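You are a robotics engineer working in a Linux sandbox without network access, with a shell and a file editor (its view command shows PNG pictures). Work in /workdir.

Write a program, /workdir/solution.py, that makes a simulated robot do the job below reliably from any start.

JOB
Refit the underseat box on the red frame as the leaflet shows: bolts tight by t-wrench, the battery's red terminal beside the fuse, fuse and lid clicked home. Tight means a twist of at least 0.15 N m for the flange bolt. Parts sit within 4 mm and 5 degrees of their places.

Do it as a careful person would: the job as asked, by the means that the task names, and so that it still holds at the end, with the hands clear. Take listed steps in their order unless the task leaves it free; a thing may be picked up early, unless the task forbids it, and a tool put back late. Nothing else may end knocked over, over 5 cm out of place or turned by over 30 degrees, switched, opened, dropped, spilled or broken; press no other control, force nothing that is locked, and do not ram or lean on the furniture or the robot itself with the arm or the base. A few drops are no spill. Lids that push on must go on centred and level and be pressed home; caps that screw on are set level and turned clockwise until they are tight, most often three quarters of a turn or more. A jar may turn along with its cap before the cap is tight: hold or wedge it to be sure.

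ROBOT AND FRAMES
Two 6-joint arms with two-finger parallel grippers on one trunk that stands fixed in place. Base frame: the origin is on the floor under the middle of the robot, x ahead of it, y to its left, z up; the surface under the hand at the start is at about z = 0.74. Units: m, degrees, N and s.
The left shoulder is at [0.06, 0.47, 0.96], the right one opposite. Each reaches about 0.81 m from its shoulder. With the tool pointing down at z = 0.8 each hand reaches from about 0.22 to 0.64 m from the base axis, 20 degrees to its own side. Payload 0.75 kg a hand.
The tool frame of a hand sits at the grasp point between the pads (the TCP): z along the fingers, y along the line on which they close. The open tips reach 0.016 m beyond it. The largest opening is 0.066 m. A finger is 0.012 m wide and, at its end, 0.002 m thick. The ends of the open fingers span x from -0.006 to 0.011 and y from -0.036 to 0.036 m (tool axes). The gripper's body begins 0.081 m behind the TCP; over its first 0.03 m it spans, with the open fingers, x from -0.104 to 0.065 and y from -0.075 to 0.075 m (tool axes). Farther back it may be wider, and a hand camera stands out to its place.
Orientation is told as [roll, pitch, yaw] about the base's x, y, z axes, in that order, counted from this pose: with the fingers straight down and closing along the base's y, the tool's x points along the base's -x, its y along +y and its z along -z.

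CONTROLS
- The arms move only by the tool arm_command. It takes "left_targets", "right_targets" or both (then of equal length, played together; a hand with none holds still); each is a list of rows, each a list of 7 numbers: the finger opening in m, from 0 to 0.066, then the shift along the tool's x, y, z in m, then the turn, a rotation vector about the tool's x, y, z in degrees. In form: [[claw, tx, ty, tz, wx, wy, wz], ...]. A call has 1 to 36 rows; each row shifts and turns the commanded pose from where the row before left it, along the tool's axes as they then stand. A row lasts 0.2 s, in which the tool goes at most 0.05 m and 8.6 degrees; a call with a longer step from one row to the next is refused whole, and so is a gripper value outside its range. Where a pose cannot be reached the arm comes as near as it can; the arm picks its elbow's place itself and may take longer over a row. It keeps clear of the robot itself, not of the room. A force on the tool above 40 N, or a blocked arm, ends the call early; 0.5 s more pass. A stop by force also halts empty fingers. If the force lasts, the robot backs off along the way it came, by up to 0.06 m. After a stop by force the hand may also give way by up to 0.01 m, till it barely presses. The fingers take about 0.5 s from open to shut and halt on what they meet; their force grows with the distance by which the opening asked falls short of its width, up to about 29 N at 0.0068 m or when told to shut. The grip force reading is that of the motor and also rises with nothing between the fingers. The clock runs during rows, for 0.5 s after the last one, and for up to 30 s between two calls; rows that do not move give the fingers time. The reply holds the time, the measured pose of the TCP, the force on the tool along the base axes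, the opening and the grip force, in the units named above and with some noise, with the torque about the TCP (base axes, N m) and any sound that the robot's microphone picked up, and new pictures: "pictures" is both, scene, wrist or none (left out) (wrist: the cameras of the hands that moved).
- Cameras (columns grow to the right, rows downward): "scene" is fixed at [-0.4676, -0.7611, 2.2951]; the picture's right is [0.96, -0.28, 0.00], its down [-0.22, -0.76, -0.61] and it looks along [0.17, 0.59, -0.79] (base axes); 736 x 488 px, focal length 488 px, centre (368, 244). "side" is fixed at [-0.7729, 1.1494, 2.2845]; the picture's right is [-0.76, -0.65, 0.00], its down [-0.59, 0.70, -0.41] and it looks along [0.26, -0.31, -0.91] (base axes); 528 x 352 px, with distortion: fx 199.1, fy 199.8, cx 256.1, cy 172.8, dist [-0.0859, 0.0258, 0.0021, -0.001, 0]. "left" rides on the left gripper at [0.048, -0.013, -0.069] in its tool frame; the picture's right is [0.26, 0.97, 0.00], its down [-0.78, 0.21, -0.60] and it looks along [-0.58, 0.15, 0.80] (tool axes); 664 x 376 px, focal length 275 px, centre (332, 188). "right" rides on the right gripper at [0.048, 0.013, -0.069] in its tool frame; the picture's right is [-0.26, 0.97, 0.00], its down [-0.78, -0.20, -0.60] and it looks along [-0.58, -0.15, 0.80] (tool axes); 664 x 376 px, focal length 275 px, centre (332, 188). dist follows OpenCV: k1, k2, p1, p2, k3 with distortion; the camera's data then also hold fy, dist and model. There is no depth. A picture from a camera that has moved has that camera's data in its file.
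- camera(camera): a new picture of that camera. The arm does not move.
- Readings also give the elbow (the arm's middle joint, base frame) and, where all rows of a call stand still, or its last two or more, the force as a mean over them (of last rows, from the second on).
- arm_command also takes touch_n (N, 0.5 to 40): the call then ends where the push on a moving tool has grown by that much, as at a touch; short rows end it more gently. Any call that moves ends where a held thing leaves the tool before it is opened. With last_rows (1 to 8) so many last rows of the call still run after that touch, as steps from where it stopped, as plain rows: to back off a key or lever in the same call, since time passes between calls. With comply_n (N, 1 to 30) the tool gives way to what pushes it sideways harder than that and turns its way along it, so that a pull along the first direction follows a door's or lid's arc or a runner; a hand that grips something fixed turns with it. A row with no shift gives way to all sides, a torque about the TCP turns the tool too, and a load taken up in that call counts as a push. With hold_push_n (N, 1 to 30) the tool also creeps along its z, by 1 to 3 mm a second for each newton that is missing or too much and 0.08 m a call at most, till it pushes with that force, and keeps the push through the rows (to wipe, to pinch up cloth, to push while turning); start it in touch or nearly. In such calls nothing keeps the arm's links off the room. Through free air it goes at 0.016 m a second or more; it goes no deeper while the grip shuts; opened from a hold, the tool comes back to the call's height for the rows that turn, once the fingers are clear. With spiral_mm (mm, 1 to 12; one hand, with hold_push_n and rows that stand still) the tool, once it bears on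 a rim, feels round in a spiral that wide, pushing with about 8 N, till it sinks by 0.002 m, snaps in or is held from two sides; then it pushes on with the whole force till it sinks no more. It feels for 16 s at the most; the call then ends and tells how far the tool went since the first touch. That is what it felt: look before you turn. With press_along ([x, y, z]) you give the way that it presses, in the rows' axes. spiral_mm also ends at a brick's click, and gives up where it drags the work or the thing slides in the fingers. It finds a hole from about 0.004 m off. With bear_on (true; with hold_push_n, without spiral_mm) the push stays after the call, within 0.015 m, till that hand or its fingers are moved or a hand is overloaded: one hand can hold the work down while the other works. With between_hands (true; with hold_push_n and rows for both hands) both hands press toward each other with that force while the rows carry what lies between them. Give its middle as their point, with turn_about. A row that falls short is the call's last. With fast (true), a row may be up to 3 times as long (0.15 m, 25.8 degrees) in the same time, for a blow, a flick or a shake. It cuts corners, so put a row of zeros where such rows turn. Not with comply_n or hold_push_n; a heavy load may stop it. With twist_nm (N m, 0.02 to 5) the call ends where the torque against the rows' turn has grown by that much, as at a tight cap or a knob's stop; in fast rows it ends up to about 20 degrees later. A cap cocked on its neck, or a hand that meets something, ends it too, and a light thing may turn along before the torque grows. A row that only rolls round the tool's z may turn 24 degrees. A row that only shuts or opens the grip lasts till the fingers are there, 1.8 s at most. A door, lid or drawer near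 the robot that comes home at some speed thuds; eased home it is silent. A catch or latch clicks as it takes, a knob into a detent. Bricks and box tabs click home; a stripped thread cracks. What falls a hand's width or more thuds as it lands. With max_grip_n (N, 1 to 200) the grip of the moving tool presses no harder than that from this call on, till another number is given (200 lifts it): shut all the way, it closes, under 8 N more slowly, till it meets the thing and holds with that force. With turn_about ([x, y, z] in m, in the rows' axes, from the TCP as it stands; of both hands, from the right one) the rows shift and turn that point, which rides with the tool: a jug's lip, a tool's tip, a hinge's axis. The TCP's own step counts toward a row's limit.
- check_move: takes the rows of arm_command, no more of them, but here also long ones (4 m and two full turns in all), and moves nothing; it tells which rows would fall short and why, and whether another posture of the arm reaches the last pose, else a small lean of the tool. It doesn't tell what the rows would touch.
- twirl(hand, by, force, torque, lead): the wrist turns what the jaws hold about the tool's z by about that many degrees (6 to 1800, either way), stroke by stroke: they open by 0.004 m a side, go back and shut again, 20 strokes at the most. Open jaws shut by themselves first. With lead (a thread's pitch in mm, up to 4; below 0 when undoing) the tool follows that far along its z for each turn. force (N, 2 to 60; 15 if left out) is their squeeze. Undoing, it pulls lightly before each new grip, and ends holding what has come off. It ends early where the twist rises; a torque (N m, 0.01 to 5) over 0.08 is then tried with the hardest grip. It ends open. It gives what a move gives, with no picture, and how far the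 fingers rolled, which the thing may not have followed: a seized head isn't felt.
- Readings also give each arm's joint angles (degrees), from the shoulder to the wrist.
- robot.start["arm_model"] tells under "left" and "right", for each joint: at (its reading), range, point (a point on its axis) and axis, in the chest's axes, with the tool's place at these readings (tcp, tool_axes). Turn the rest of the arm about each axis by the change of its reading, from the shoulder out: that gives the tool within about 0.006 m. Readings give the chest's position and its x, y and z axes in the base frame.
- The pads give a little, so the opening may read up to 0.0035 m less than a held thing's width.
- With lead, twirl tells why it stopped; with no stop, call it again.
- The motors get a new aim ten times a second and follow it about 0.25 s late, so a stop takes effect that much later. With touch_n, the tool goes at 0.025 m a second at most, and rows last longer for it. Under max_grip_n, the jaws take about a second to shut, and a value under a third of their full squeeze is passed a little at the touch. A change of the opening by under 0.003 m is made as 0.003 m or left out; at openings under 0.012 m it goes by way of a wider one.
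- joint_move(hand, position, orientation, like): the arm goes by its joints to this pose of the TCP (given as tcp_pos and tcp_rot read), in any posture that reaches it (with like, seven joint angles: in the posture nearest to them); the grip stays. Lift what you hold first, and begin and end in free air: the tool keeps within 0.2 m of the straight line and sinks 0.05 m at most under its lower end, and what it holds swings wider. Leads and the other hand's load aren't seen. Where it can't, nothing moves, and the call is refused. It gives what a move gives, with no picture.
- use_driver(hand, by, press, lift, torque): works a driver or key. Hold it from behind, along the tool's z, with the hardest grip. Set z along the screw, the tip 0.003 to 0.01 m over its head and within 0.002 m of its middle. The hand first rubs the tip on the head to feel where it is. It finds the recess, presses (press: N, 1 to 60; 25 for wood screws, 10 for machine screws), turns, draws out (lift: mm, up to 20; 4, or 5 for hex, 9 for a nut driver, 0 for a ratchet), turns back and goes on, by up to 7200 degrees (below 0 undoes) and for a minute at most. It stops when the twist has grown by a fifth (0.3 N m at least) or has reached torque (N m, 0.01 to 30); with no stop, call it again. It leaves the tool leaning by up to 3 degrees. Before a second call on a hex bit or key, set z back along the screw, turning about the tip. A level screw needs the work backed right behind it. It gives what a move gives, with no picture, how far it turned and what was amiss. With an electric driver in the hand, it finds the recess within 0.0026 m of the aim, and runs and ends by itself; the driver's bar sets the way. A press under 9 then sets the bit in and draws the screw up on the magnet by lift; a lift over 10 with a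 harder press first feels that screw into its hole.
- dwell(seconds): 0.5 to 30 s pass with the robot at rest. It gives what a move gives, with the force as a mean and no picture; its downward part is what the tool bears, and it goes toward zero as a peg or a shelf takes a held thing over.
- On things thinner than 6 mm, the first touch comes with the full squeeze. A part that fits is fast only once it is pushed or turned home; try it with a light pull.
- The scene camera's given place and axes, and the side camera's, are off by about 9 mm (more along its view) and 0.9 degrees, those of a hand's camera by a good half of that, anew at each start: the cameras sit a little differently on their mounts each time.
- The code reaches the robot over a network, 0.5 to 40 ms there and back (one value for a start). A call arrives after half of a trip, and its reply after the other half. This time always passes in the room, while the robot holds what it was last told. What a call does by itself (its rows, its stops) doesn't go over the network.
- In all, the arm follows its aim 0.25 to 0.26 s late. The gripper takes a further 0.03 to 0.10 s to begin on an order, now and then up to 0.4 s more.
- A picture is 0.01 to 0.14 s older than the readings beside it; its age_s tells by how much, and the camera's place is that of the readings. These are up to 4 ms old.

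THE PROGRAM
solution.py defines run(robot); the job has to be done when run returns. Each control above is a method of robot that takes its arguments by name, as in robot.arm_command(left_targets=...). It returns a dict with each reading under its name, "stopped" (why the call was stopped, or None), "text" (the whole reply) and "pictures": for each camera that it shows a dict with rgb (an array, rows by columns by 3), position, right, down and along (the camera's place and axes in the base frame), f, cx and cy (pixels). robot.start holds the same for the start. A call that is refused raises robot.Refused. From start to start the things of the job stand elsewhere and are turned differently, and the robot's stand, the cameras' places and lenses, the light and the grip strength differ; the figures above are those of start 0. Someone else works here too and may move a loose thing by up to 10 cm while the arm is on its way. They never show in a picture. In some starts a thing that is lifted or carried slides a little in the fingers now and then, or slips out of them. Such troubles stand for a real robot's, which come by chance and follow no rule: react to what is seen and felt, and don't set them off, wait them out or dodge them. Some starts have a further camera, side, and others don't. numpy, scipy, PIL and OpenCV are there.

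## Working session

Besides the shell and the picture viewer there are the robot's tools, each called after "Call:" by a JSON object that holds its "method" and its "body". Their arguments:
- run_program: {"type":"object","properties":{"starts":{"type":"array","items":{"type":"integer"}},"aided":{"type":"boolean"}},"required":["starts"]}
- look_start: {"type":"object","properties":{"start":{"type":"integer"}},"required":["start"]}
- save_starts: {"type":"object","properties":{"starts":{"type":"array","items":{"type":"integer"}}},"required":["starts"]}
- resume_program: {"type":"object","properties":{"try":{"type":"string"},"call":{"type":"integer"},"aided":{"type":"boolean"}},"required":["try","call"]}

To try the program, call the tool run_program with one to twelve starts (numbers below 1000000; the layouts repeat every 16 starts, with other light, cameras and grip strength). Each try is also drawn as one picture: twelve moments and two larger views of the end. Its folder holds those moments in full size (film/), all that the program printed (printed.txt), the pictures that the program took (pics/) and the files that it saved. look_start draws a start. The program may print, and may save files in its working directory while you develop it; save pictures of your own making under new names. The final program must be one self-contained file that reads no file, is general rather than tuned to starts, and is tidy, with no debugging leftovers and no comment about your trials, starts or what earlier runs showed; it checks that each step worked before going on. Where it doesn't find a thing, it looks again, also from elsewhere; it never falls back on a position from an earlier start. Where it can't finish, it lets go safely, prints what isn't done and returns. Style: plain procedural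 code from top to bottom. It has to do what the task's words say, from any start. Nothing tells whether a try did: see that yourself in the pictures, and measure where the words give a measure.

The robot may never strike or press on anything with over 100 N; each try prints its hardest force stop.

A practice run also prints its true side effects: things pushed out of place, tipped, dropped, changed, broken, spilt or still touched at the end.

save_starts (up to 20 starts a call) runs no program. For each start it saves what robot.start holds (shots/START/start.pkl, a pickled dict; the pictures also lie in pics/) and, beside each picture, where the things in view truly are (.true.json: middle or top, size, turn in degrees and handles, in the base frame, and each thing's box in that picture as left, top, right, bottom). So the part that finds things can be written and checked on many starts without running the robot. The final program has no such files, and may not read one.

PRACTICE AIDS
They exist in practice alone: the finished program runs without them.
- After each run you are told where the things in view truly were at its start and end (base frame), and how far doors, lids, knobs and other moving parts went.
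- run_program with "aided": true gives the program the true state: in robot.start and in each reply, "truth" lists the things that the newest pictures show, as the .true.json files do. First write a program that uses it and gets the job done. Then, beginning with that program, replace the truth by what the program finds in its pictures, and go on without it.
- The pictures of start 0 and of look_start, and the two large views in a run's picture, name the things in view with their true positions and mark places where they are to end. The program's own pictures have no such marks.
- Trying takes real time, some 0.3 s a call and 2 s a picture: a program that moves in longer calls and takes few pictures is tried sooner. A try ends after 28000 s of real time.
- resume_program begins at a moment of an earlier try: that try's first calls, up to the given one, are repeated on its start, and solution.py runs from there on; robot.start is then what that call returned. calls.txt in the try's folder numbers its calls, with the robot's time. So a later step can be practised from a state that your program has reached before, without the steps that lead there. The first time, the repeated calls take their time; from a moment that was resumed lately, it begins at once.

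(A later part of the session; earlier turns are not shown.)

```bash
cd /workdir; cat src/p8*.py src/p9.py 2>/dev/null; ls src
```

```text
# ------------------------------------------------------ taking and putting

def lowest(h, T, gap, name, most=0.003):
    """The tool's pose T, raised just enough for the fingers to stay off what is around."""
    poses = [up(z) @ T for z in np.arange(0, most + 1e-6, 0.0005)]
    return max(poses, key=lambda U: min(distances(at(U, hand_points(gap)), (name,)).min(), 0.0005))


def go_above(h, T, height, gap=None):
    """Travel to a place above T, in the posture that also reaches T. A load that cannot be lifted there
    arrives tipped, so that the shoulder only has to sink from there on."""
    q = posture(h, T, 1.5)
    travel(h, solve(h, up(height) @ (T if q is None or may_rise(h, q) else tipped(h, T, 5)), q, 1.5), gap)


def pinch(h, T, gap):
    """Lower the tool to T with the fingers open by `gap`, shut them and give their opening."""
    line(h, up(0.008) @ T, gap, step=0.008)
    learn(h)
    settle(h, up(0.008) @ T, tolerance=0.0007, tries=4)
    if here(h)[2, 3] > T[2, 3] + 0.011:
        raise Failed('the fingers have landed on something')
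    line(h, T, step=0.003)
    settle(h, T, tolerance=0.001, tries=2)
    return grip(h, 0)


def carry(h, name, I):
    """Note that a hand holds a thing, whose pose in the tool frame is I."""
    hold(h, name, at(I, outline(name)), *load_of(name, inv(I)))
    ARM[h]['inside'] = I
    WORLD.pop(name, None)


def holder(name):
    return next((h for h in HANDS if ARM[h]['thing'] == name), None)


def held(h):
    """The pose of the thing in a hand."""
    return here(h) @ ARM[h]['inside']


def finger_solids(T, gap):
    return [ConvexHull(at(T, part)).equations * [1, 1, 1, -1] for part in finger_parts(gap)]


def see_held(name, views, I, gap, down):
    """The pose, in the tool frame, of a thing that was at I between the fingers, and its score. It may have
    swung about the pads, or slid `down`."""
    fingers, doubt = finger_solids(np.eye(4), gap), kind(name)['doubt']
    model, spins = (BOLT_CLOSE, range(0, 60, 8)) if name in BOLTS else (kind(name)['model'], [0])
    changes = np.array([[*down * drop, droop * doubt[3], swing, 0] for swing in range(-30, 31, 2)
                        for drop in (0, 2, 4, 6, 9) for droop in (-2, -1, 0, 1, 2)])
    scores = edge_scores(views, model, I, changes, 2, fingers, PAD)[0]
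    likely = changes[np.argsort(0.001 * np.abs(changes).sum(1) - scores)]
    starts = [np.zeros(6), likely[0], likely[np.abs(likely - likely[0]).max(1) > 5][0]]
    fits = [refine(views, model, shift(PAD) @ twist(change) @ shift(-PAD) @ I @ pose(rz(spin)), doubt, solids=fingers, pivot=PAD)
            for change, spin in product(starts, spins)]
    fits = [(J @ pose(rz(bearing((inv(J) @ I)[:3, 0]) * (name in BOLTS))), score) for J, score in fits]
    return max(fits, key=lambda fit: fit[1] - 0.003 * angle(fit[0], I) - 6 * np.linalg.norm(at(fit[0] @ inv(I), PAD) - PAD))


def check_hold(h):
    """Make sure that a hand still holds its thing, and see how it sits between the fingers. Of the box its own
    camera shows too little, so the other hand looks too."""
    name, how, T = ARM[h]['thing'], ARM[h]['grip'], here(h)
    if abs(opening(h) - how['width']) > 0.0015 + (0.1 if how['seats'] else 0.2) * how['width'] or opening(h) < 0.001:
        raise Failed('the %s is not well in the hand' % name)
    if how['seats']:
        views = [dict(snap(h), free=WHOLE)]
        if name == 'box':
            views += look(at(held(h), 0.1 * Z), 0.33, 2, (), (10, 60), OTHER[h])
            park(OTHER[h])
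        views = [dict(view, camera=inv(T) @ view['camera']) for view in views]
        I, score = see_held(name, views, ARM[h]['inside'], opening(h), -T[2, :3])
        print('   hold', name, desc(inv(ARM[h]['inside']) @ I), round(score, 2), opening(h), 'tilt %.0f' % slant((here(h) @ I)[:3, 2]), NOW['is'](name, here(h) @ I))  # DBG
        NOW['extra'].append((NOW['pictures'], len(views), name, h, ARM[h]['inside'], I, T, how))  # DBG
        if score > 0.15:
            carry(h, name, I)


def take(h, name, how, T):
    """Pick a thing up from where it is known to be, with the tool at T."""
    K, P = kind(name), PLACE[name]
    NOW['tried'].append(T)
    q = solve(h, up(K['rise']) @ T, posture(h, T), 1.5)
    travel(h, q, next((gap for gap in (0.066, 0.045) if clearance(h, q, gap) > 0.006), how['gap']))
    seen, score = refine([snap(h)], K['model'], P, [1.2, 1.2, 0.3, 0.3, 0.3, K['doubt'][5]], pull=0.005)
    print('   pre', name, h, desc(T), ((seen - P)[:3, 3] * 1000).round(1), round(score, 2), NOW['is'](name, seen))  # DBG
    if score < 0.1:
        raise Failed('the %s is not where it was' % name)
    shifts, T = slide(h, name, P, T), seen @ inv(P) @ T
    put(name, seen)
    if pinch(h, lowest(h, T, how['gap'], name), how['gap']) < 0.001:
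        NOW['missed'].append(middle(name))
        raise Failed('the fingers missed the %s' % name)
    I = shift((inv(here(h)) @ T)[:3, 3] * [1, 0, 1]) @ inv(how['tool'])
    for by in shifts:
        line(h, shift(by + 0.001 * Z) @ T, step=0.003)
        put(name, shift(by) @ seen)
    if shifts:
        T = shift(shifts[-1]) @ T
        learn(h, 0.5)
        print('   slid', by, desc(inv(T) @ here(h)), strain(h, joints(h), load_of(name, inv(I))))  # DBG
    ARM[h].update(grip=how, taken=goal(h))
    carry(h, name, I)
    NOW['limit'] = np.clip(strain(h, joints(h)) + 0.3, STALL - 0.55, STALL + 0.1)
    line(h, up(K['rise']) @ T, step=0.008)
    check_hold(h)
    NOW['tried'].pop()


def let_go(h, gap, rise):
    """Open the fingers and raise the hand."""
    hold(h)
    follow(h, [joints(h)], gap)
    line(h, up(rise) @ goal(h), step=0.008)


def put_down(h, P):
    """Set the held thing down at P."""
    name, gap = ARM[h]['thing'], ARM[h]['grip']['gap']
    T, rise = lowest(h, P @ inv(ARM[h]['inside']), gap, name), kind(name)['rise']
    print('   put down', name, desc(P))  # DBG
    go_above(h, T, rise)
    line(h, T, step=0.005)
    put(name, P)
    let_go(h, gap, rise)


def ways_on(h, endings, places, left):
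    """The effort of each way to go on with the thing in a hand: the endings, the places, and last of all putting
    it back. A slight swing in the fingers is overlooked where that helps, any swing where nothing else does."""
    name, how, seen = ARM[h]['thing'], ARM[h]['grip'], ARM[h]['inside']
    meant, slight = inv(how['tool']), 4 if 'lies' in kind(name) else 1.5
    nearer = pose(between(seen, meant, slight / max(angle(seen, meant), slight))[:3, :3], seen[:3, 3])
    tables = [np.r_[efforts(h, name, dict(how, tool=inv(I)), endings, places) + left + extra, 1e3]
              for I, extra in ((seen, 0), (nearer, 1.5), (meant, 100))]
    best = np.argmin(np.min(tables, 1))
    if best == 1:
        carry(h, name, nearer)
    return tables[best]


def where_taken(h):
    """The pose of the held thing with the hand back where it took it."""
    P = ARM[h]['taken'] @ ARM[h]['inside']
    heights = [at(T, outline(ARM[h]['thing']))[:, 2].min() for T in (P, PLACE[ARM[h]['thing']])]
    return up(max(0, heights[1] - heights[0])) @ P


def fetch(name, endings):
    """Bring a thing above its place, in a grip in which it can be fitted there; gives the hand and the
    ending that it can take. With no endings, the thing is put aside."""
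    used = []
    while len(used) < 6:
        locate(name)
        h, how, T, places, left = plan(name, PLACE[name], endings, used)
        park(OTHER[h])
        take(h, name, how, T)
        costs = ways_on(h, endings, places, left)
        while costs.argmin() < len(endings):
            k = costs.argmin()
            go_above(h, endings[k][0] @ inv(ARM[h]['inside']), (endings[k][-1] - endings[k][0])[2, 3])
            check_hold(h)
            costs = np.where(np.isinf(costs), np.inf, ways_on(h, endings, places, left))
            if np.isfinite(costs[k]) or ARM[h]['mass'] > HEAVY:
                return h, endings[k]
        used.append((places + [where_taken(h)])[costs.argmin() - len(endings)])
        put_down(h, used[-1])
        if not endings:
            return None
    raise Failed('the %s could not be brought into a good grip' % name)


def enter(h, P, mouth, entry, play, lever, check, turns=()):
    """Lower the held thing toward P and by `entry` into an opening whose mouth is `mouth` above P. Where it
    lands on the rim, try again turned or beside that place. Gives the tool's pose that takes it on to P."""
    def sunk():
        return (P[2, 3] + mouth - held(h)[2, 3]) / entry

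    ahead = unit((P @ inv(ARM[h]['inside']))[:3, :3] @ (Z - X) * [1, 1, 0] + 1e-9)
    beside = np.cross(Z, ahead)
    around = [(-a, -b, 0) for a, b in [(0, 0), (0.6, 0), *ring(1.1, 6)[[1, 5, 3, 0, 2, 4]], *ring(2, 7)]]
    for a, b, turn in around[:4] + [(-0.3, 0, turn) for turn in turns] + around[4:]:
        I = ARM[h]['inside']
        T = shift((a * ahead + b * beside) * play) @ P @ pose(rz(turn)) @ inv(I)
        line(h, up(mouth + 0.0045) @ T, step=0.008)
        learn(h)
        settle(h, up(mouth + 0.0035) @ T, I[:3, 3], 0.3 * play + 0.0001, lever, 6)
        line(h, up(mouth - entry) @ T, step=0.003)
        print('   enter', round(a, 1), round(b, 1), turn, desc(inv(P) @ held(h)), NOW['spy'](h))  # DBG
        if 0.35 < sunk() < 0.6:    # it may only have slid in the fingers
            check(h)
        if sunk() > 0.35:
            return shift((here(h) - T)[:3, 3] * [1, 1, 0]) @ T
        line(h, up(mouth + 0.008) @ T, step=0.004)
        check(h)
    raise Failed('the %s does not go in' % ARM[h]['thing'])


# ------------------------------------------------------ the box and its parts

def hole(name, n, height):
    return at(PLACE[name], np.r_[HOLES[n], height] * MM)


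def see_ring(views, model, point):
    """The middle of a hole or collar that is expected at a point."""
    T, score = refine(views, model, shift(point), [2, 2, 0.7, 0, 0, 0], (3, 2, 2, 1, 1, 0, 0, 0))
    print('   ring', ((T[:3, 3] - point) * 1000).round(1), round(score, 2))  # DBG
    if score < 0.15:
        raise Failed('a hole for a bolt is not seen')
    return T[:3, 3]


def see_box(x, tilt=0.3):
    """Look at the part of the box around x (mm), and note where the box is as seen from there."""
    views = look(at(PLACE['box'], np.array([x, 0, 105]) * MM), 0.2, 3, ('box', 'frame', 'battery'), (0, 40))
    B, score = refine(views, BOX, PLACE['box'], [2, 2, 3 * tilt, tilt, 0.7 * tilt, 0.5])
    print('   box', desc(B), round(score, 2), NOW['is']('box', B))  # DBG
    if score < SURE:
        raise Failed('the box is not seen on the frame')
    put('box', B)


def eased(h, P):
    """The tool's pose that has the box at P. If the box has swung so that the hand has no room there, the hand
    turns back as far as it needs to; the frame then swings the box back."""
    tools = [P @ inv(ARM[h]['inside']) @ about(PAD, ry(turn)) for turn in sorted(range(-30, 31, 3), key=abs)]
    return max(tools, key=lambda T: min(least_room(h, trace(h, ARM[h]['q'], [T]), 0.012, ('load',), 0.03), 0.004))


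def lower_box(seat):
    h, _ = fetch('box', [lifts(up(0.02) @ seat, 0.125)])
    for height in (0.135, 0.122, 0.075, 0.045):
        T = eased(h, up(height) @ seat)
        line(h, T, step=0.005)
        learn(h)
        settle(h, T, ARM[h]['centre'], 0.002, 0.15, 4)
        print('   box at', height, desc(inv(seat) @ held(h)), 'strain', strain(h, joints(h)))  # DBG
        if here(h)[2, 3] > T[2, 3] + 0.012:
            raise Failed('the box has caught on the frame')
        if height > 0.05:
            check_hold(h)
    for height in (0.025, 0.006):
        line(h, eased(h, up(height) @ seat), step=0.004)
        print('   box at', height, desc(inv(seat) @ held(h)), NOW['read'][h + '_wrist_force'])  # DBG
    put('box', seat)
    let_go(h, 0.012, 0.06)
    see_box(0, 0.8)


def fit_box():
    """Clear the frame, note where two of its holes are, and lower the box into it."""
    def seated():
        B = PLACE['box']
        return apart(B, seat) < 0.006 and angle(B, seat) < 2 and B[2, 3] < seat[2, 3] + 0.003

    seat = level(PLACE['frame']) @ up(BOX_RISE * MM)
    for name in ['fuse'] + BOLTS:
        if name in WORLD and cv2.pointPolygonTest(np.float32(RIM), at(inv(seat), middle(name))[:2] / MM, True) > -45:
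            fetch(name, [])
    for n in {0, 2} - set(THREADS):
        views = look(hole('frame', n, PLATE_TOP), 0.15, 3, ('frame',), (0, 35))
        THREADS[n] = see_ring(views, THREAD, hole('frame', n, PLATE_TOP)), views
    first, second = THREADS[0][0], THREADS[2][0]
    R = rz(bearing(second - first) - bearing(HOLES[2] - HOLES[0]))
    seat = pose(R, (first + second) / 2 - R @ np.r_[(HOLES[0] + HOLES[2]) / 2, PLATE_TOP - BOX_RISE] * MM)
    if apart(PLACE['box'], seat) < 0.15:
        locate('box')
    if not seated():
        lower_box(seat)
    if not seated():
        raise Failed('the box does not sit on the frame')
    FITTED.add('box')


def collar_error(n):
    """How far the n-th collar has to move to be over its hole, as seen from where the hole was seen."""
    thread, views = THREADS[n]
    park(OTHER[views[0]['hand']])
    above = thread + (COLLAR_TOP + BOX_RISE - PLATE_TOP) * MM * Z
    return (above - see_ring([look_again(view) for view in views], COLLAR, above)) * [1, 1, 0]


def drag_box(end, by):
    """Take the wall of the box near one of its ends, and shift it a little."""
    options = [(effort(h, 'box', lifts(PLACE['box'], 0.03), how, 0.014), h, how)
               for h in HANDS for how in wall_grips((105 * end, 120 * end), 4)]
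    cost, h, how = min(options, key=lambda option: option[0])
    if np.isinf(cost):
        raise Failed('no hand reaches the end of the box')
    park(OTHER[h])
    T = PLACE['box'] @ how['tool']
    go_above(h, T, 0.03, 0.014)
    pinch(h, T, 0.014)
    slide = ((here(h) - T)[:3, 3] @ T[:3, 1]) * T[:3, 1]
    settle(h, shift((by - slide) * [1, 1, 0]) @ here(h), tolerance=0.0004, tries=5)
    let_go(h, 0.014, 0.03)


def line_up_box():
    """Bring the collars of the box over the frame's holes."""
    for attempt in range(8):
        errors = {np.sign(HOLES[n][0]): collar_error(n) for n in THREADS}
        print('   line up', {k: (e * 1000).round(1) for k, e in errors.items()})  # DBG
        end = max(errors, key=lambda end: np.linalg.norm(errors[end]))
        if np.linalg.norm(errors[end]) < 0.0011 + 0.00015 * attempt:
            return
        see_box(140 * end)
        drag_box(end, 0.85 * errors[end])
    raise Failed('the box could not be lined up with the holes')


def stands(name, seat):
    """Tell if a bolt that was set down near its seat is seen to stand there."""
    if name not in WORLD or apart(PLACE[name], seat) > 0.004:
        return False
    views = look(middle(name), 0.13, 2, (name, 'box'), (25, 60))
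    P, score = max((refine(views, BOLT, seat @ pose(rz(yaw)), [1, 1, 1, 3, 3, 8], solids=WORLD['box'])
                    for yaw in (0, 20, 40)), key=lambda fit: fit[1])
    print('   started', desc(inv(seat) @ P), round(score, 2), NOW['is'](name, P))  # DBG
    upright = score > 0.12 and slant(P[:3, 2]) < 8 and P[2, 3] < seat[2, 3] + 0.003
    put(name, level(P) if upright else P)
    return upright


def start_bolt(n):
    """Set a bolt into the n-th hole and give it a first turn with the fingers."""
    name = BOLTS[n]
    collar = hole('box', n, COLLAR_TOP)
    if not stands(name, shift(collar + 0.0048 * Z)):
        seat = shift(see_ring(look(collar, 0.15, 3, ('box', 'frame'), (0, 40)), COLLAR, collar) + 0.0048 * Z)
        stages = (0, 0), (0, 20), (0, 40), (0.03, 40), (0.03, 20), (0.03, 0)
        endings = [[up(z) @ seat @ pose(rz(yaw - turn)) for z, turn in stages] for yaw in range(0, 360, 15)]
        h, way = fetch(name, endings)
        T = enter(h, way[0], 0.0052, 0.0065, 0.0012, 0.012, check_hold)
        foot = at(T, ARM[h]['inside'][:3, 3])
        qs = trace(h, ARM[h]['q'], [up(-0.003) @ about(foot, rz(-turn)) @ T for turn in range(5, 41, 5)])
        if qs is None or not follow(h, qs):
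            raise Failed('the %s cannot be turned' % name)
        print('   turned', desc(inv(seat) @ held(h)), NOW['spy'](h))  # DBG
        put(name, seat)
        let_go(h, 0.022, 0.03)
        if not stands(name, seat):
            raise Failed('the %s does not stand in its hole' % name)
    FITTED.add(name)


def press_home(h, T):
    """Lower the held thing to T and push it straight down, harder each time, until it is heard to click."""
    clicks = NOW['clicks']
    line(h, T, step=0.003)
    q = ARM[h]['q']
    down = torques(h, q, -Z, PAD)
    for force in (4, 7, 10, 12):
        send(h, [aim(h, q, np.clip(down / 0.05, -1, 1)) + np.degrees(force * down / STIFFNESS)] * 3)
        print('   press', force, desc(held(h)), NOW['read'][h + '_wrist_force'], NOW['read'][h + '_ft_torque'])  # DBG
        if NOW['clicks'] > clicks:
            return follow(h, [joints(h)])
    raise Failed('the %s does not click home' % ARM[h]['thing'])


def sits(seat):
    """Tell if the battery, if it was set down near its seat, is seen to sit there."""
    if 'battery' not in WORLD or apart(PLACE['battery'], seat) > 0.04:
        return False
    views = look(middle('battery') + 0.045 * Z, 0.2, 2, ('box', 'battery'))
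    P, score = refine(views, BATTERY, PLACE['battery'], [2, 2, 3, 2, 2, 2], solids=WORLD['box'])
    print('   fitted', desc(inv(seat) @ P), round(score, 2), NOW['is']('battery', P))  # DBG
    put('battery', P)
    return score > 0.15 and apart(P @ up(0.07), seat @ up(0.07)) < 0.004 and angle(P, seat) < 4


def fit_battery():
    """The battery's red terminal is at its low y, as is the fuse in the box."""
    see_box(-110)
    seat = PLACE['box'] @ shift(np.array([-111.9, 0, 4.4]) * MM)
    if not sits(seat):
        h, _ = fetch('battery', [lifts(up(0.015) @ seat, 0.1)])
        T = enter(h, seat, 0.0296, 0.006, 0.002, 0.04, check_hold)
        low = next((z for z in (0.002, 0.005, 0.008, 0.012)
                    if least_room(h, straight(h, ARM[h]['q'], up(z) @ T), 0.044, ('load',), 0.002) > 0.001), 0.015)
        line(h, up(low) @ T, step=0.004)
        print('   lowered', low, desc(inv(seat) @ held(h)), NOW['spy'](h))  # DBG
        put('battery', seat)
        let_go(h, 0.046, 0.05)
        if not sits(seat):
            raise Failed('the battery does not sit in its well')
    FITTED.add('battery')


def fit_fuse():
    if 'fuse' in FITTED:
        return
    see_box(SOCKET[0])
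    h, way = fetch('fuse', [lifts(PLACE['box'] @ pose(rz(yaw), (SOCKET - 14 * Z) * MM), 0.06) for yaw in (0, 180)])
    seat = up(-0.003) @ way[0]
    press_home(h, enter(h, seat, 0.011, 0.008, 0.0008, 0.015, check_hold))
    put('fuse', seat)
    FITTED.add('fuse')
    let_go(h, 0.03, 0.06)


def fit_lid():
    if 'lid' in FITTED:
        return
    see_box(-107)
    seat = PLACE['box'] @ shift(np.array([-107, 0, 99.5]) * MM)
    h, _ = fetch('lid', [lifts(seat, 0.04)])
    I = ARM[h]['inside']
    for height in (0.013, 0.005):
        line(h, up(height + 0.001) @ seat @ inv(I), step=0.008)
        learn(h)
        settle(h, up(height) @ seat @ inv(I), I[:3, 3], 0.0006, 0.06, 5)
    press_home(h, seat @ inv(I))
    put('lid', seat)
    FITTED.add('lid')
    let_go(h, 0.026, 0.04)
p1.py
p2.py
p3.py
p4.py
p5.py
p6.py
p7.py
p7a.py
p7b.py
p7c.py
p8.py
p9.py
p9a.py
p9b.py
```

```bash
cd /workdir; cat src/p1.py src/p2.py
```

```text
"""Refit the underseat box on the red frame: box, four bolts, battery, fuse, lid."""
from heapq import heappop, heappush
from itertools import combinations, product

import cv2
import numpy as np
import scipy.sparse as sparse
from scipy.sparse.csgraph import connected_components, dijkstra
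from scipy.spatial import ConvexHull
from scipy.spatial.distance import cdist
from scipy.spatial.transform import Rotation

MM = 0.001
X, Y, Z = np.eye(3)
HANDS = ('left', 'right')
OTHER = {'left': 'right', 'right': 'left'}
SIDE = {'left': 1, 'right': -1}
RANDOM = np.random.default_rng(0)

NOW = {}      # the robot, its last readings and the height of the table
ARM = {}      # for each hand: its calibration, its last order and what it holds
PLACE = {}    # for each thing: its pose
WORLD = {}    # for each thing: the blocks that the arms have to keep clear of
THREADS = {}  # for two of the frame's holes: their place, and the views that showed them
FITTED = set()    # the things that are in their places


class Failed(Exception):
    """A step could not be done."""


# ---------------------------------------------------------------- geometry

def unit(v):
    return np.asarray(v, float) / np.linalg.norm(v, axis=-1, keepdims=True)


def rot(axis, degrees):
    return Rotation.from_rotvec(np.asarray(axis, float) * np.radians(degrees)).as_matrix()


def rz(degrees):
    c, s = np.cos(np.radians(degrees)), np.sin(np.radians(degrees))
    return np.array([[c, -s, 0], [s, c, 0], [0, 0, 1]])


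def ry(degrees):
    c, s = np.cos(np.radians(degrees)), np.sin(np.radians(degrees))
    return np.array([[c, 0, s], [0, 1, 0], [-s, 0, c]])


def rvec(R):
    return np.degrees(Rotation.from_matrix(R).as_rotvec())


def pose(R, p=(0, 0, 0)):
    T = np.eye(4)
    T[:3, :3], T[:3, 3] = R, p
    return T


def shift(p):
    return pose(np.eye(3), p)


def up(height):
    return shift(Z * height)


def about(point, R):
    return shift(point) @ pose(R) @ shift(-np.asarray(point))


def inv(T):
    return pose(T[:3, :3].T, -T[:3, :3].T @ T[:3, 3])


def at(T, points):
    return np.asarray(points, float) @ T[:3, :3].T + T[:3, 3]


def twist(v):
    """The pose for a shift in mm and a rotation vector in degrees."""
    return pose(rot(v[3:], 1), np.asarray(v[:3]) * MM)


def apart(A, B):
    return np.linalg.norm(A[:3, 3] - B[:3, 3])


def angle(A, B):
    cosine = (np.sum(A[:3, :3] * B[:3, :3]) - 1) / 2
    return np.degrees(np.arccos(np.clip(cosine, -1, 1)))


def between(A, B, t):
    R = rot(rvec(B[:3, :3] @ A[:3, :3].T), t) @ A[:3, :3]
    return pose(R, A[:3, 3] + t * (B - A)[:3, 3])


def bearing(v):
    return np.degrees(np.arctan2(v[1], v[0]))


def slant(v):
    """The angle between a direction and the vertical."""
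    return np.degrees(np.arctan2(np.hypot(v[0], v[1]), v[2]))


def wrap(degrees, period=360):
    return (np.asarray(degrees) + period / 2) % period - period / 2


def level(T):
    return pose(rz(bearing(T[:3, 0])), T[:3, 3])


# -------------------------------------------------------------- kinematics

DOWN = np.diag([-1.0, 1, -1])
SHOULDER = {h: np.array([0.06, 0.47 * SIDE[h], 0.96]) for h in HANDS}
JOINT_SIGN = {'left': np.array([-1.0, 1, 1, -1, 1, -1]), 'right': np.ones(6)}
UPPER_ARM, FOREARM, HAND = np.array([0.0595, 0, 0.3]), 0.3, 0.1998
LOWEST = np.array([-175, -104, 2, -175, -105, -175])
HIGHEST = np.array([175, 70, 178, 175, 126, 175])
AHEAD = np.array([0, 9, 130, 0, 41, 0])    # in this posture the fingertips are about where they are read
STIFFNESS = np.array([300, 160, 250, 65, 110, 10])
STALL = 12.2    # N m; the shoulder can hold more than this, but it cannot rise against it
HEAVY = 0.3     # kg; a thing of this mass droops in the fingers, and cannot be lifted far out
PAD = np.array([2.7, 0, 12]) * MM    # middle of the fingertips' pads in the tool frame
MOUNT = {h: pose(Rotation.from_matrix([[0.2565 * s, -0.7752, -0.5772], [0.9666, 0.2057 * s, 0.1532 * s],
                                       [0, -0.5972, 0.8021]]).as_matrix(), [0.0477, -0.0127 * s, -0.0697])
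         for h, s in SIDE.items()}    # each hand's camera in its tool frame, by design


def pointing(azimuth, tilt, roll=0):
    """The tool leaning from straight down toward an azimuth; with no roll its camera is low."""
    return rz(azimuth) @ ry(-tilt) @ DOWN @ rz(roll)


def chain(h, q):
    """The joints' axes, a point on each of them, and the pose of the tool."""
    R1 = rz(q[0])
    R2 = R1 @ ry(q[1])
    R3 = R2 @ ry(q[2])
    R4 = R3 @ rz(q[3])
    R5 = R4 @ ry(q[4])
    elbow = SHOULDER[h] + R2 @ UPPER_ARM
    wrist = elbow + R3[:, 2] * FOREARM
    axes = np.array([Z, R1[:, 1], R2[:, 1], R3[:, 2], R4[:, 1], R5[:, 2]])
    points = np.array([SHOULDER[h], SHOULDER[h], elbow, wrist, wrist, wrist])
    return axes, points, pose(R5 @ rz(q[5]), wrist + R5[:, 2] * HAND)


def fk(h, q):
    return chain(h, q)[2]


def ik(h, T, near, margin):
    """The joint angles nearest to `near` that reach T, or None."""
    w = T[:3, 3] - T[:3, 2] * HAND - SHOULDER[h]
    upper, crank = np.linalg.norm(UPPER_ARM), slant(UPPER_ARM)
    cosine = (w @ w - upper ** 2 - FOREARM ** 2) / (2 * upper * FOREARM)
    if abs(cosine) > 1 - margin * 0.006:
        return None
    bend = np.arccos(min(cosine, 1))
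    lead = np.degrees(np.arctan2(FOREARM * np.sin(bend), upper + FOREARM * cosine))
    arm = [bearing(w), slant(w) - lead - crank, np.degrees(bend) + crank]
    M = (rz(arm[0]) @ ry(arm[1] + arm[2])).T @ T[:3, :3]
    a, b, c = bearing(M[:, 2]), slant(M[:, 2]), bearing([-M[2, 0], M[2, 1]])
    both = [np.array(arm + [a, b, c]), np.array(arm + [wrap(a + 180), -b, wrap(c + 180)])]
    fit = [q for q in both if np.all(q > LOWEST + margin) and np.all(q < HIGHEST - margin)]
    return min(fit, key=lambda q: np.abs(q - near).sum(), default=None)


def read_pose(h):
    R = Rotation.from_euler('xyz', NOW['read'][h + '_tcp_rot'], degrees=True).as_matrix()
    return pose(R @ DOWN, NOW['read'][h + '_tcp_pos'])


def joints(h):
    """The joint angles as read, made finer by the reading of the tool's pose."""
    q = np.delete(NOW['read'][h + '_joint angles'], 2) * JOINT_SIGN[h]
    fine = ik(h, read_pose(h), q, -10)
    return fine if fine is not None and np.abs(fine - q).max() < 0.15 else q


def opening(h):
    return NOW['read'][h + '_finger_gap']


def actual(h, q):
    """The true joint angles at these readings: the pose that is read is shifted, and the joints' zeros are off."""
    return ik(h, shift(ARM[h]['bias']) @ fk(h, q), q, -90) + ARM[h]['offsets']


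def tool_at(h, q):
    """Where the tool truly is at these joint readings."""
    return ARM[h]['base'] @ fk(h, actual(h, q))


def here(h):
    return tool_at(h, joints(h))


def goal(h):
    return tool_at(h, ARM[h]['q'])


def solve(h, T, near=None, margin=3):
    """The joint readings at which the tool truly is at T, or None."""
    arm = ARM[h]
    q = ik(h, inv(arm['base']) @ T, arm['q'] if near is None else near, margin)
    return None if q is None else ik(h, shift(-arm['bias']) @ fk(h, q - arm['offsets']), q, 0.5)


def arc(h, q0, q1, step=0.035, turn=7):
    """Even steps of the joints from q0 to q1."""
    Ts = [fk(h, q) for q in np.linspace(q0, q1, 7)]
    longest = max(max(apart(A, B) / step, angle(A, B) / turn) for A, B in zip(Ts, Ts[1:]))
    return list(np.linspace(q0, q1, int(6 * longest) + 2)[1:])


def trace(h, q0, poses, jump=35):
    """The joint angles along some poses of the tool, or None if one can't be reached."""
    qs = [q0]
    for T in poses:
        q = solve(h, T, qs[-1], 1.5)
        if q is None or np.abs(q - qs[-1]).max() > jump:
            return None
        qs.append(q)
    return qs[1:]


def straight(h, q0, B, step=0.02, turn=6):
    A = tool_at(h, q0)
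    n = int(max(apart(A, B) / step, angle(A, B) / turn)) + 1
    return trace(h, q0, [between(A, B, (i + 1) / n) for i in range(n)])


# ------------------------------------------------- driving the soft joints

def call(control, **arguments):
    reply = getattr(NOW['robot'], control)(**arguments)
    if 'left_tcp_pos' in reply:
        NOW['read'] = reply
    NOW['clicks'] += any(word in str(reply.get('heard')) for word in ('snap', 'click'))
    return reply


def torques(h, q, force, point):
    """The joint torques from a force on a point that is given in the tool frame."""
    axes, points, T = chain(h, q)
    return np.cross(axes, at(T, point) - points) @ force


def weights(h, q, mass, centre):
    """The joint torques from the arm's own weight, and those from a load with its centre in the tool frame."""
    axes, points, T = chain(h, q)
    shoulder, elbow, wrist = points[1:4]
    links = ((0.8, 0.3 * shoulder + 0.7 * elbow, 2), (0.35, 0.65 * elbow + 0.35 * wrist, 3),
             (0.45, 0.15 * elbow + 0.85 * wrist, 4), (0.85, wrist + 0.07 * T[:3, 2], 6))
    own = np.zeros(6)
    for kg, point, n in links:
        own[:n] -= 9.81 * kg * np.cross(axes[:n], point - points[:n])[:, 2]
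    return own, torques(h, q, -9.81 * mass * Z, centre)


def strain(h, q, load=None):
    """The torque on the shoulder, with what the hand holds or with a load of this mass and centre."""
    return sum(weights(h, q, *(load or (ARM[h]['mass'], ARM[h]['centre']))))[1]


def may_rise(h, q):
    return ARM[h]['mass'] < HEAVY or strain(h, q) < NOW['limit']


def tipped(h, T, degrees):
    """The tool's pose T with the wrist tipped toward the shoulder about the foot of what the hand holds."""
    outward = unit((at(T, -HAND * Z) - SHOULDER[h]) * [1, 1, 0])
    return about(at(T, ARM[h]['inside'][:3, 3]), rot(np.cross(outward, Z), degrees)) @ T


def spared(h, q0, q1):
    """The joints q1, with the load tipped a little if the shoulder would have to rise from q0 but cannot."""
    if q1[1] > q0[1] - 0.1 or may_rise(h, q0):
        return q1
    for degrees in np.arange(0, 6, 0.1):
        q = solve(h, tipped(h, tool_at(h, q1), -degrees), q1, 0.5)
        if q is not None and q[1] >= q0[1]:
            return q
    raise Failed('the %s shoulder cannot lift its load' % h)


def aim(h, q, way=0):
    """The aim that holds the joints at q against gravity, and against friction on their way."""
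    own, load = weights(h, q, ARM[h]['mass'], ARM[h]['centre'])
    sag = own * [0, 0.125, 0.15, 0.5, 0.3, 0] + np.degrees(load / STIFFNESS)
    friction = [0.13, 0.19, 0.12, 0.22, 0.25, 0.11] + np.abs(own + load) * [0, 0.08, 0.083, 0.12, 0, 0]
    return q - sag + friction * way


def send(h, aims, gap=None, **options):
    """Play a list of joint aims as rows, and tell if they ran to their end."""
    arm, rows = ARM[h], []
    arm['gap'] = arm['gap'] if gap is None else gap
    for q in aims:
        A, B = fk(h, arm['aim']), fk(h, q)
        n = int(max(apart(A, B) / 0.04, angle(A, B) / 7.5)) + 1
        for step in np.linspace(arm['aim'], q, n + 1)[1:]:
            B = fk(h, step)
            D, A = inv(A) @ B, B
            rows.append([float(x) for x in (arm['gap'], *D[:3, 3], *rvec(D[:3, :3]))])
        arm['aim'] = q
    for i in range(0, len(rows), 36):
        reply = call('arm_command', **{h + '_targets': rows[i:i + 36]}, **options)
        if reply['stopped'] or 'out of reach' in reply['text']:
            resync(h)
            if reply['stopped'] and not options:
                raise Failed('the %s arm was %s' % (h, reply['stopped']))
            return False
    return True


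def resync(h):
    """Order the pose in which the arm is, so that the running sum of the rows is known again."""
    arm = ARM[h]
    arm['q'] = joints(h)
    arm['aim'] = aim(h, arm['q'])
    T = fk(h, arm['aim'])
    turn = Rotation.from_matrix(T[:3, :3] @ DOWN).as_euler('xyz', degrees=True)
    like = np.insert(arm['q'] * JOINT_SIGN[h], 2, 0)
    try:
        call('joint_move', hand=h, position=T[:3, 3].tolist(), orientation=turn.tolist(), like=like.tolist())
    except NOW['robot'].Refused:
        arm['aim'] = arm['q']


def follow(h, qs, gap=None, **options):
    """Lead the joints through qs, taking up their friction on the way and easing off at the end.
    The more the shoulder bears, the more slowly it can rise."""
    last, way, aims = joints(h), np.zeros(6), []
    q = last
    for target in qs:
        target = spared(h, q, target)
        rows = int(max(q[1] - target[1], 0) / max(1.8 * (STALL - strain(h, q)), 0.25)) + 1
        for q in np.linspace(q, target, rows + 1)[1:]:
            moves = np.abs(q - last) > [0.03, 0.03 if may_rise(h, q) else 0.11, 0.03, 0.03, 0.03, 0.03]
            way, last = np.where(moves, np.sign(q - last), way), np.where(moves, q, last)
            aims.append(aim(h, q, 0.85 * way))
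    ARM[h]['q'] = q
    return send(h, aims + [aims[-1], aim(h, q)], gap, **options)


def learn(h, gain=0.2):
    """The sum of the rows drifts: after a move in free air, correct it by where the arm came to rest."""
    ARM[h]['aim'] = ARM[h]['aim'] + gain * np.clip(joints(h) - ARM[h]['q'], -2, 2)


def line(h, T, gap=None, step=0.02):
    qs = straight(h, ARM[h]['q'], T, step)
    if qs is None or not follow(h, qs, gap):
        raise Failed('a straight move is out of reach of the %s arm' % h)


def grip(h, gap):
    send(h, [ARM[h]['aim']] * 2, gap)
    return opening(h)


def settle(h, T, point=PAD, tolerance=0.0005, lever=0.012, tries=8):
    """Bring the tool to T by small pushes on a few joints at a time. What counts is the place of
    `point`, its height less than the rest, and the turn as it shows on an arm of length `lever`."""
    weight, boost = np.array([1, 1, 0.5]), np.full(6, 0.7)
    scatter = np.array([0.2, 0.35, 0.3, 0.2, 0.2, 0.1]) * MM
    for attempt in range(tries + 1):
        q = joints(h)
        now = tool_at(h, q)
        error = np.r_[(at(T, point) - at(now, point)) * weight, lever * np.radians(rvec((T @ inv(now))[:3, :3]))]
        if np.linalg.norm(error) < tolerance or attempt == tries:
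            break
        J = np.radians(np.r_[[torques(h, q, row, point) for row in np.diag(weight)], lever * chain(h, q)[0].T])
        plans, free = [], may_rise(h, q)
        for some in (list(c) for n in range(1, 6) for c in combinations(range(6), n)):
            dq = np.zeros(6)
            dq[some] = np.linalg.solve(J[:, some].T @ J[:, some] + 1e-7 * np.eye(len(some)), J[:, some].T @ error)
            if dq[1] >= 0 or free:
                plans.append((np.sum((error - J @ dq) ** 2) + 1e-7 * dq @ dq + np.sum(scatter[some] ** 2), dq))
        dq = min(plans, key=lambda plan: plan[0])[1]
        ARM[h]['q'] = q + dq
        send(h, [aim(h, q + dq, np.sign(dq) * boost)] * 2 + [aim(h, q + dq)])
        done = np.divide(joints(h) - q, dq, out=np.ones(6), where=dq != 0)
        boost += 0.12 * (done < 0.5) - 0.1 * (done > 1.5)
        learn(h, 0.3)
    ARM[h]['q'] = q
    return np.linalg.norm(error) < tolerance


def hold(h, name=None, points=(), mass=0, centre=PAD):
    """Note what a hand holds: its outline, mass and centre, in the tool frame."""
    ARM[h].update(thing=name, held=np.reshape(points, (-1, 3)), mass=mass, centre=centre)


def begin(robot):
    NOW.update(robot=robot, read=robot.start, table=0.74, pictures=0, clicks=0, missed=[], tried=[],
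               chance=0, limit=STALL)
    cv2.setNumThreads(1)
    for h in HANDS:
        ARM[h] = dict(gap=0.066, base=np.eye(4), bias=np.zeros(3), offsets=np.zeros(6), mount=MOUNT[h])
        hold(h)
        resync(h)
```

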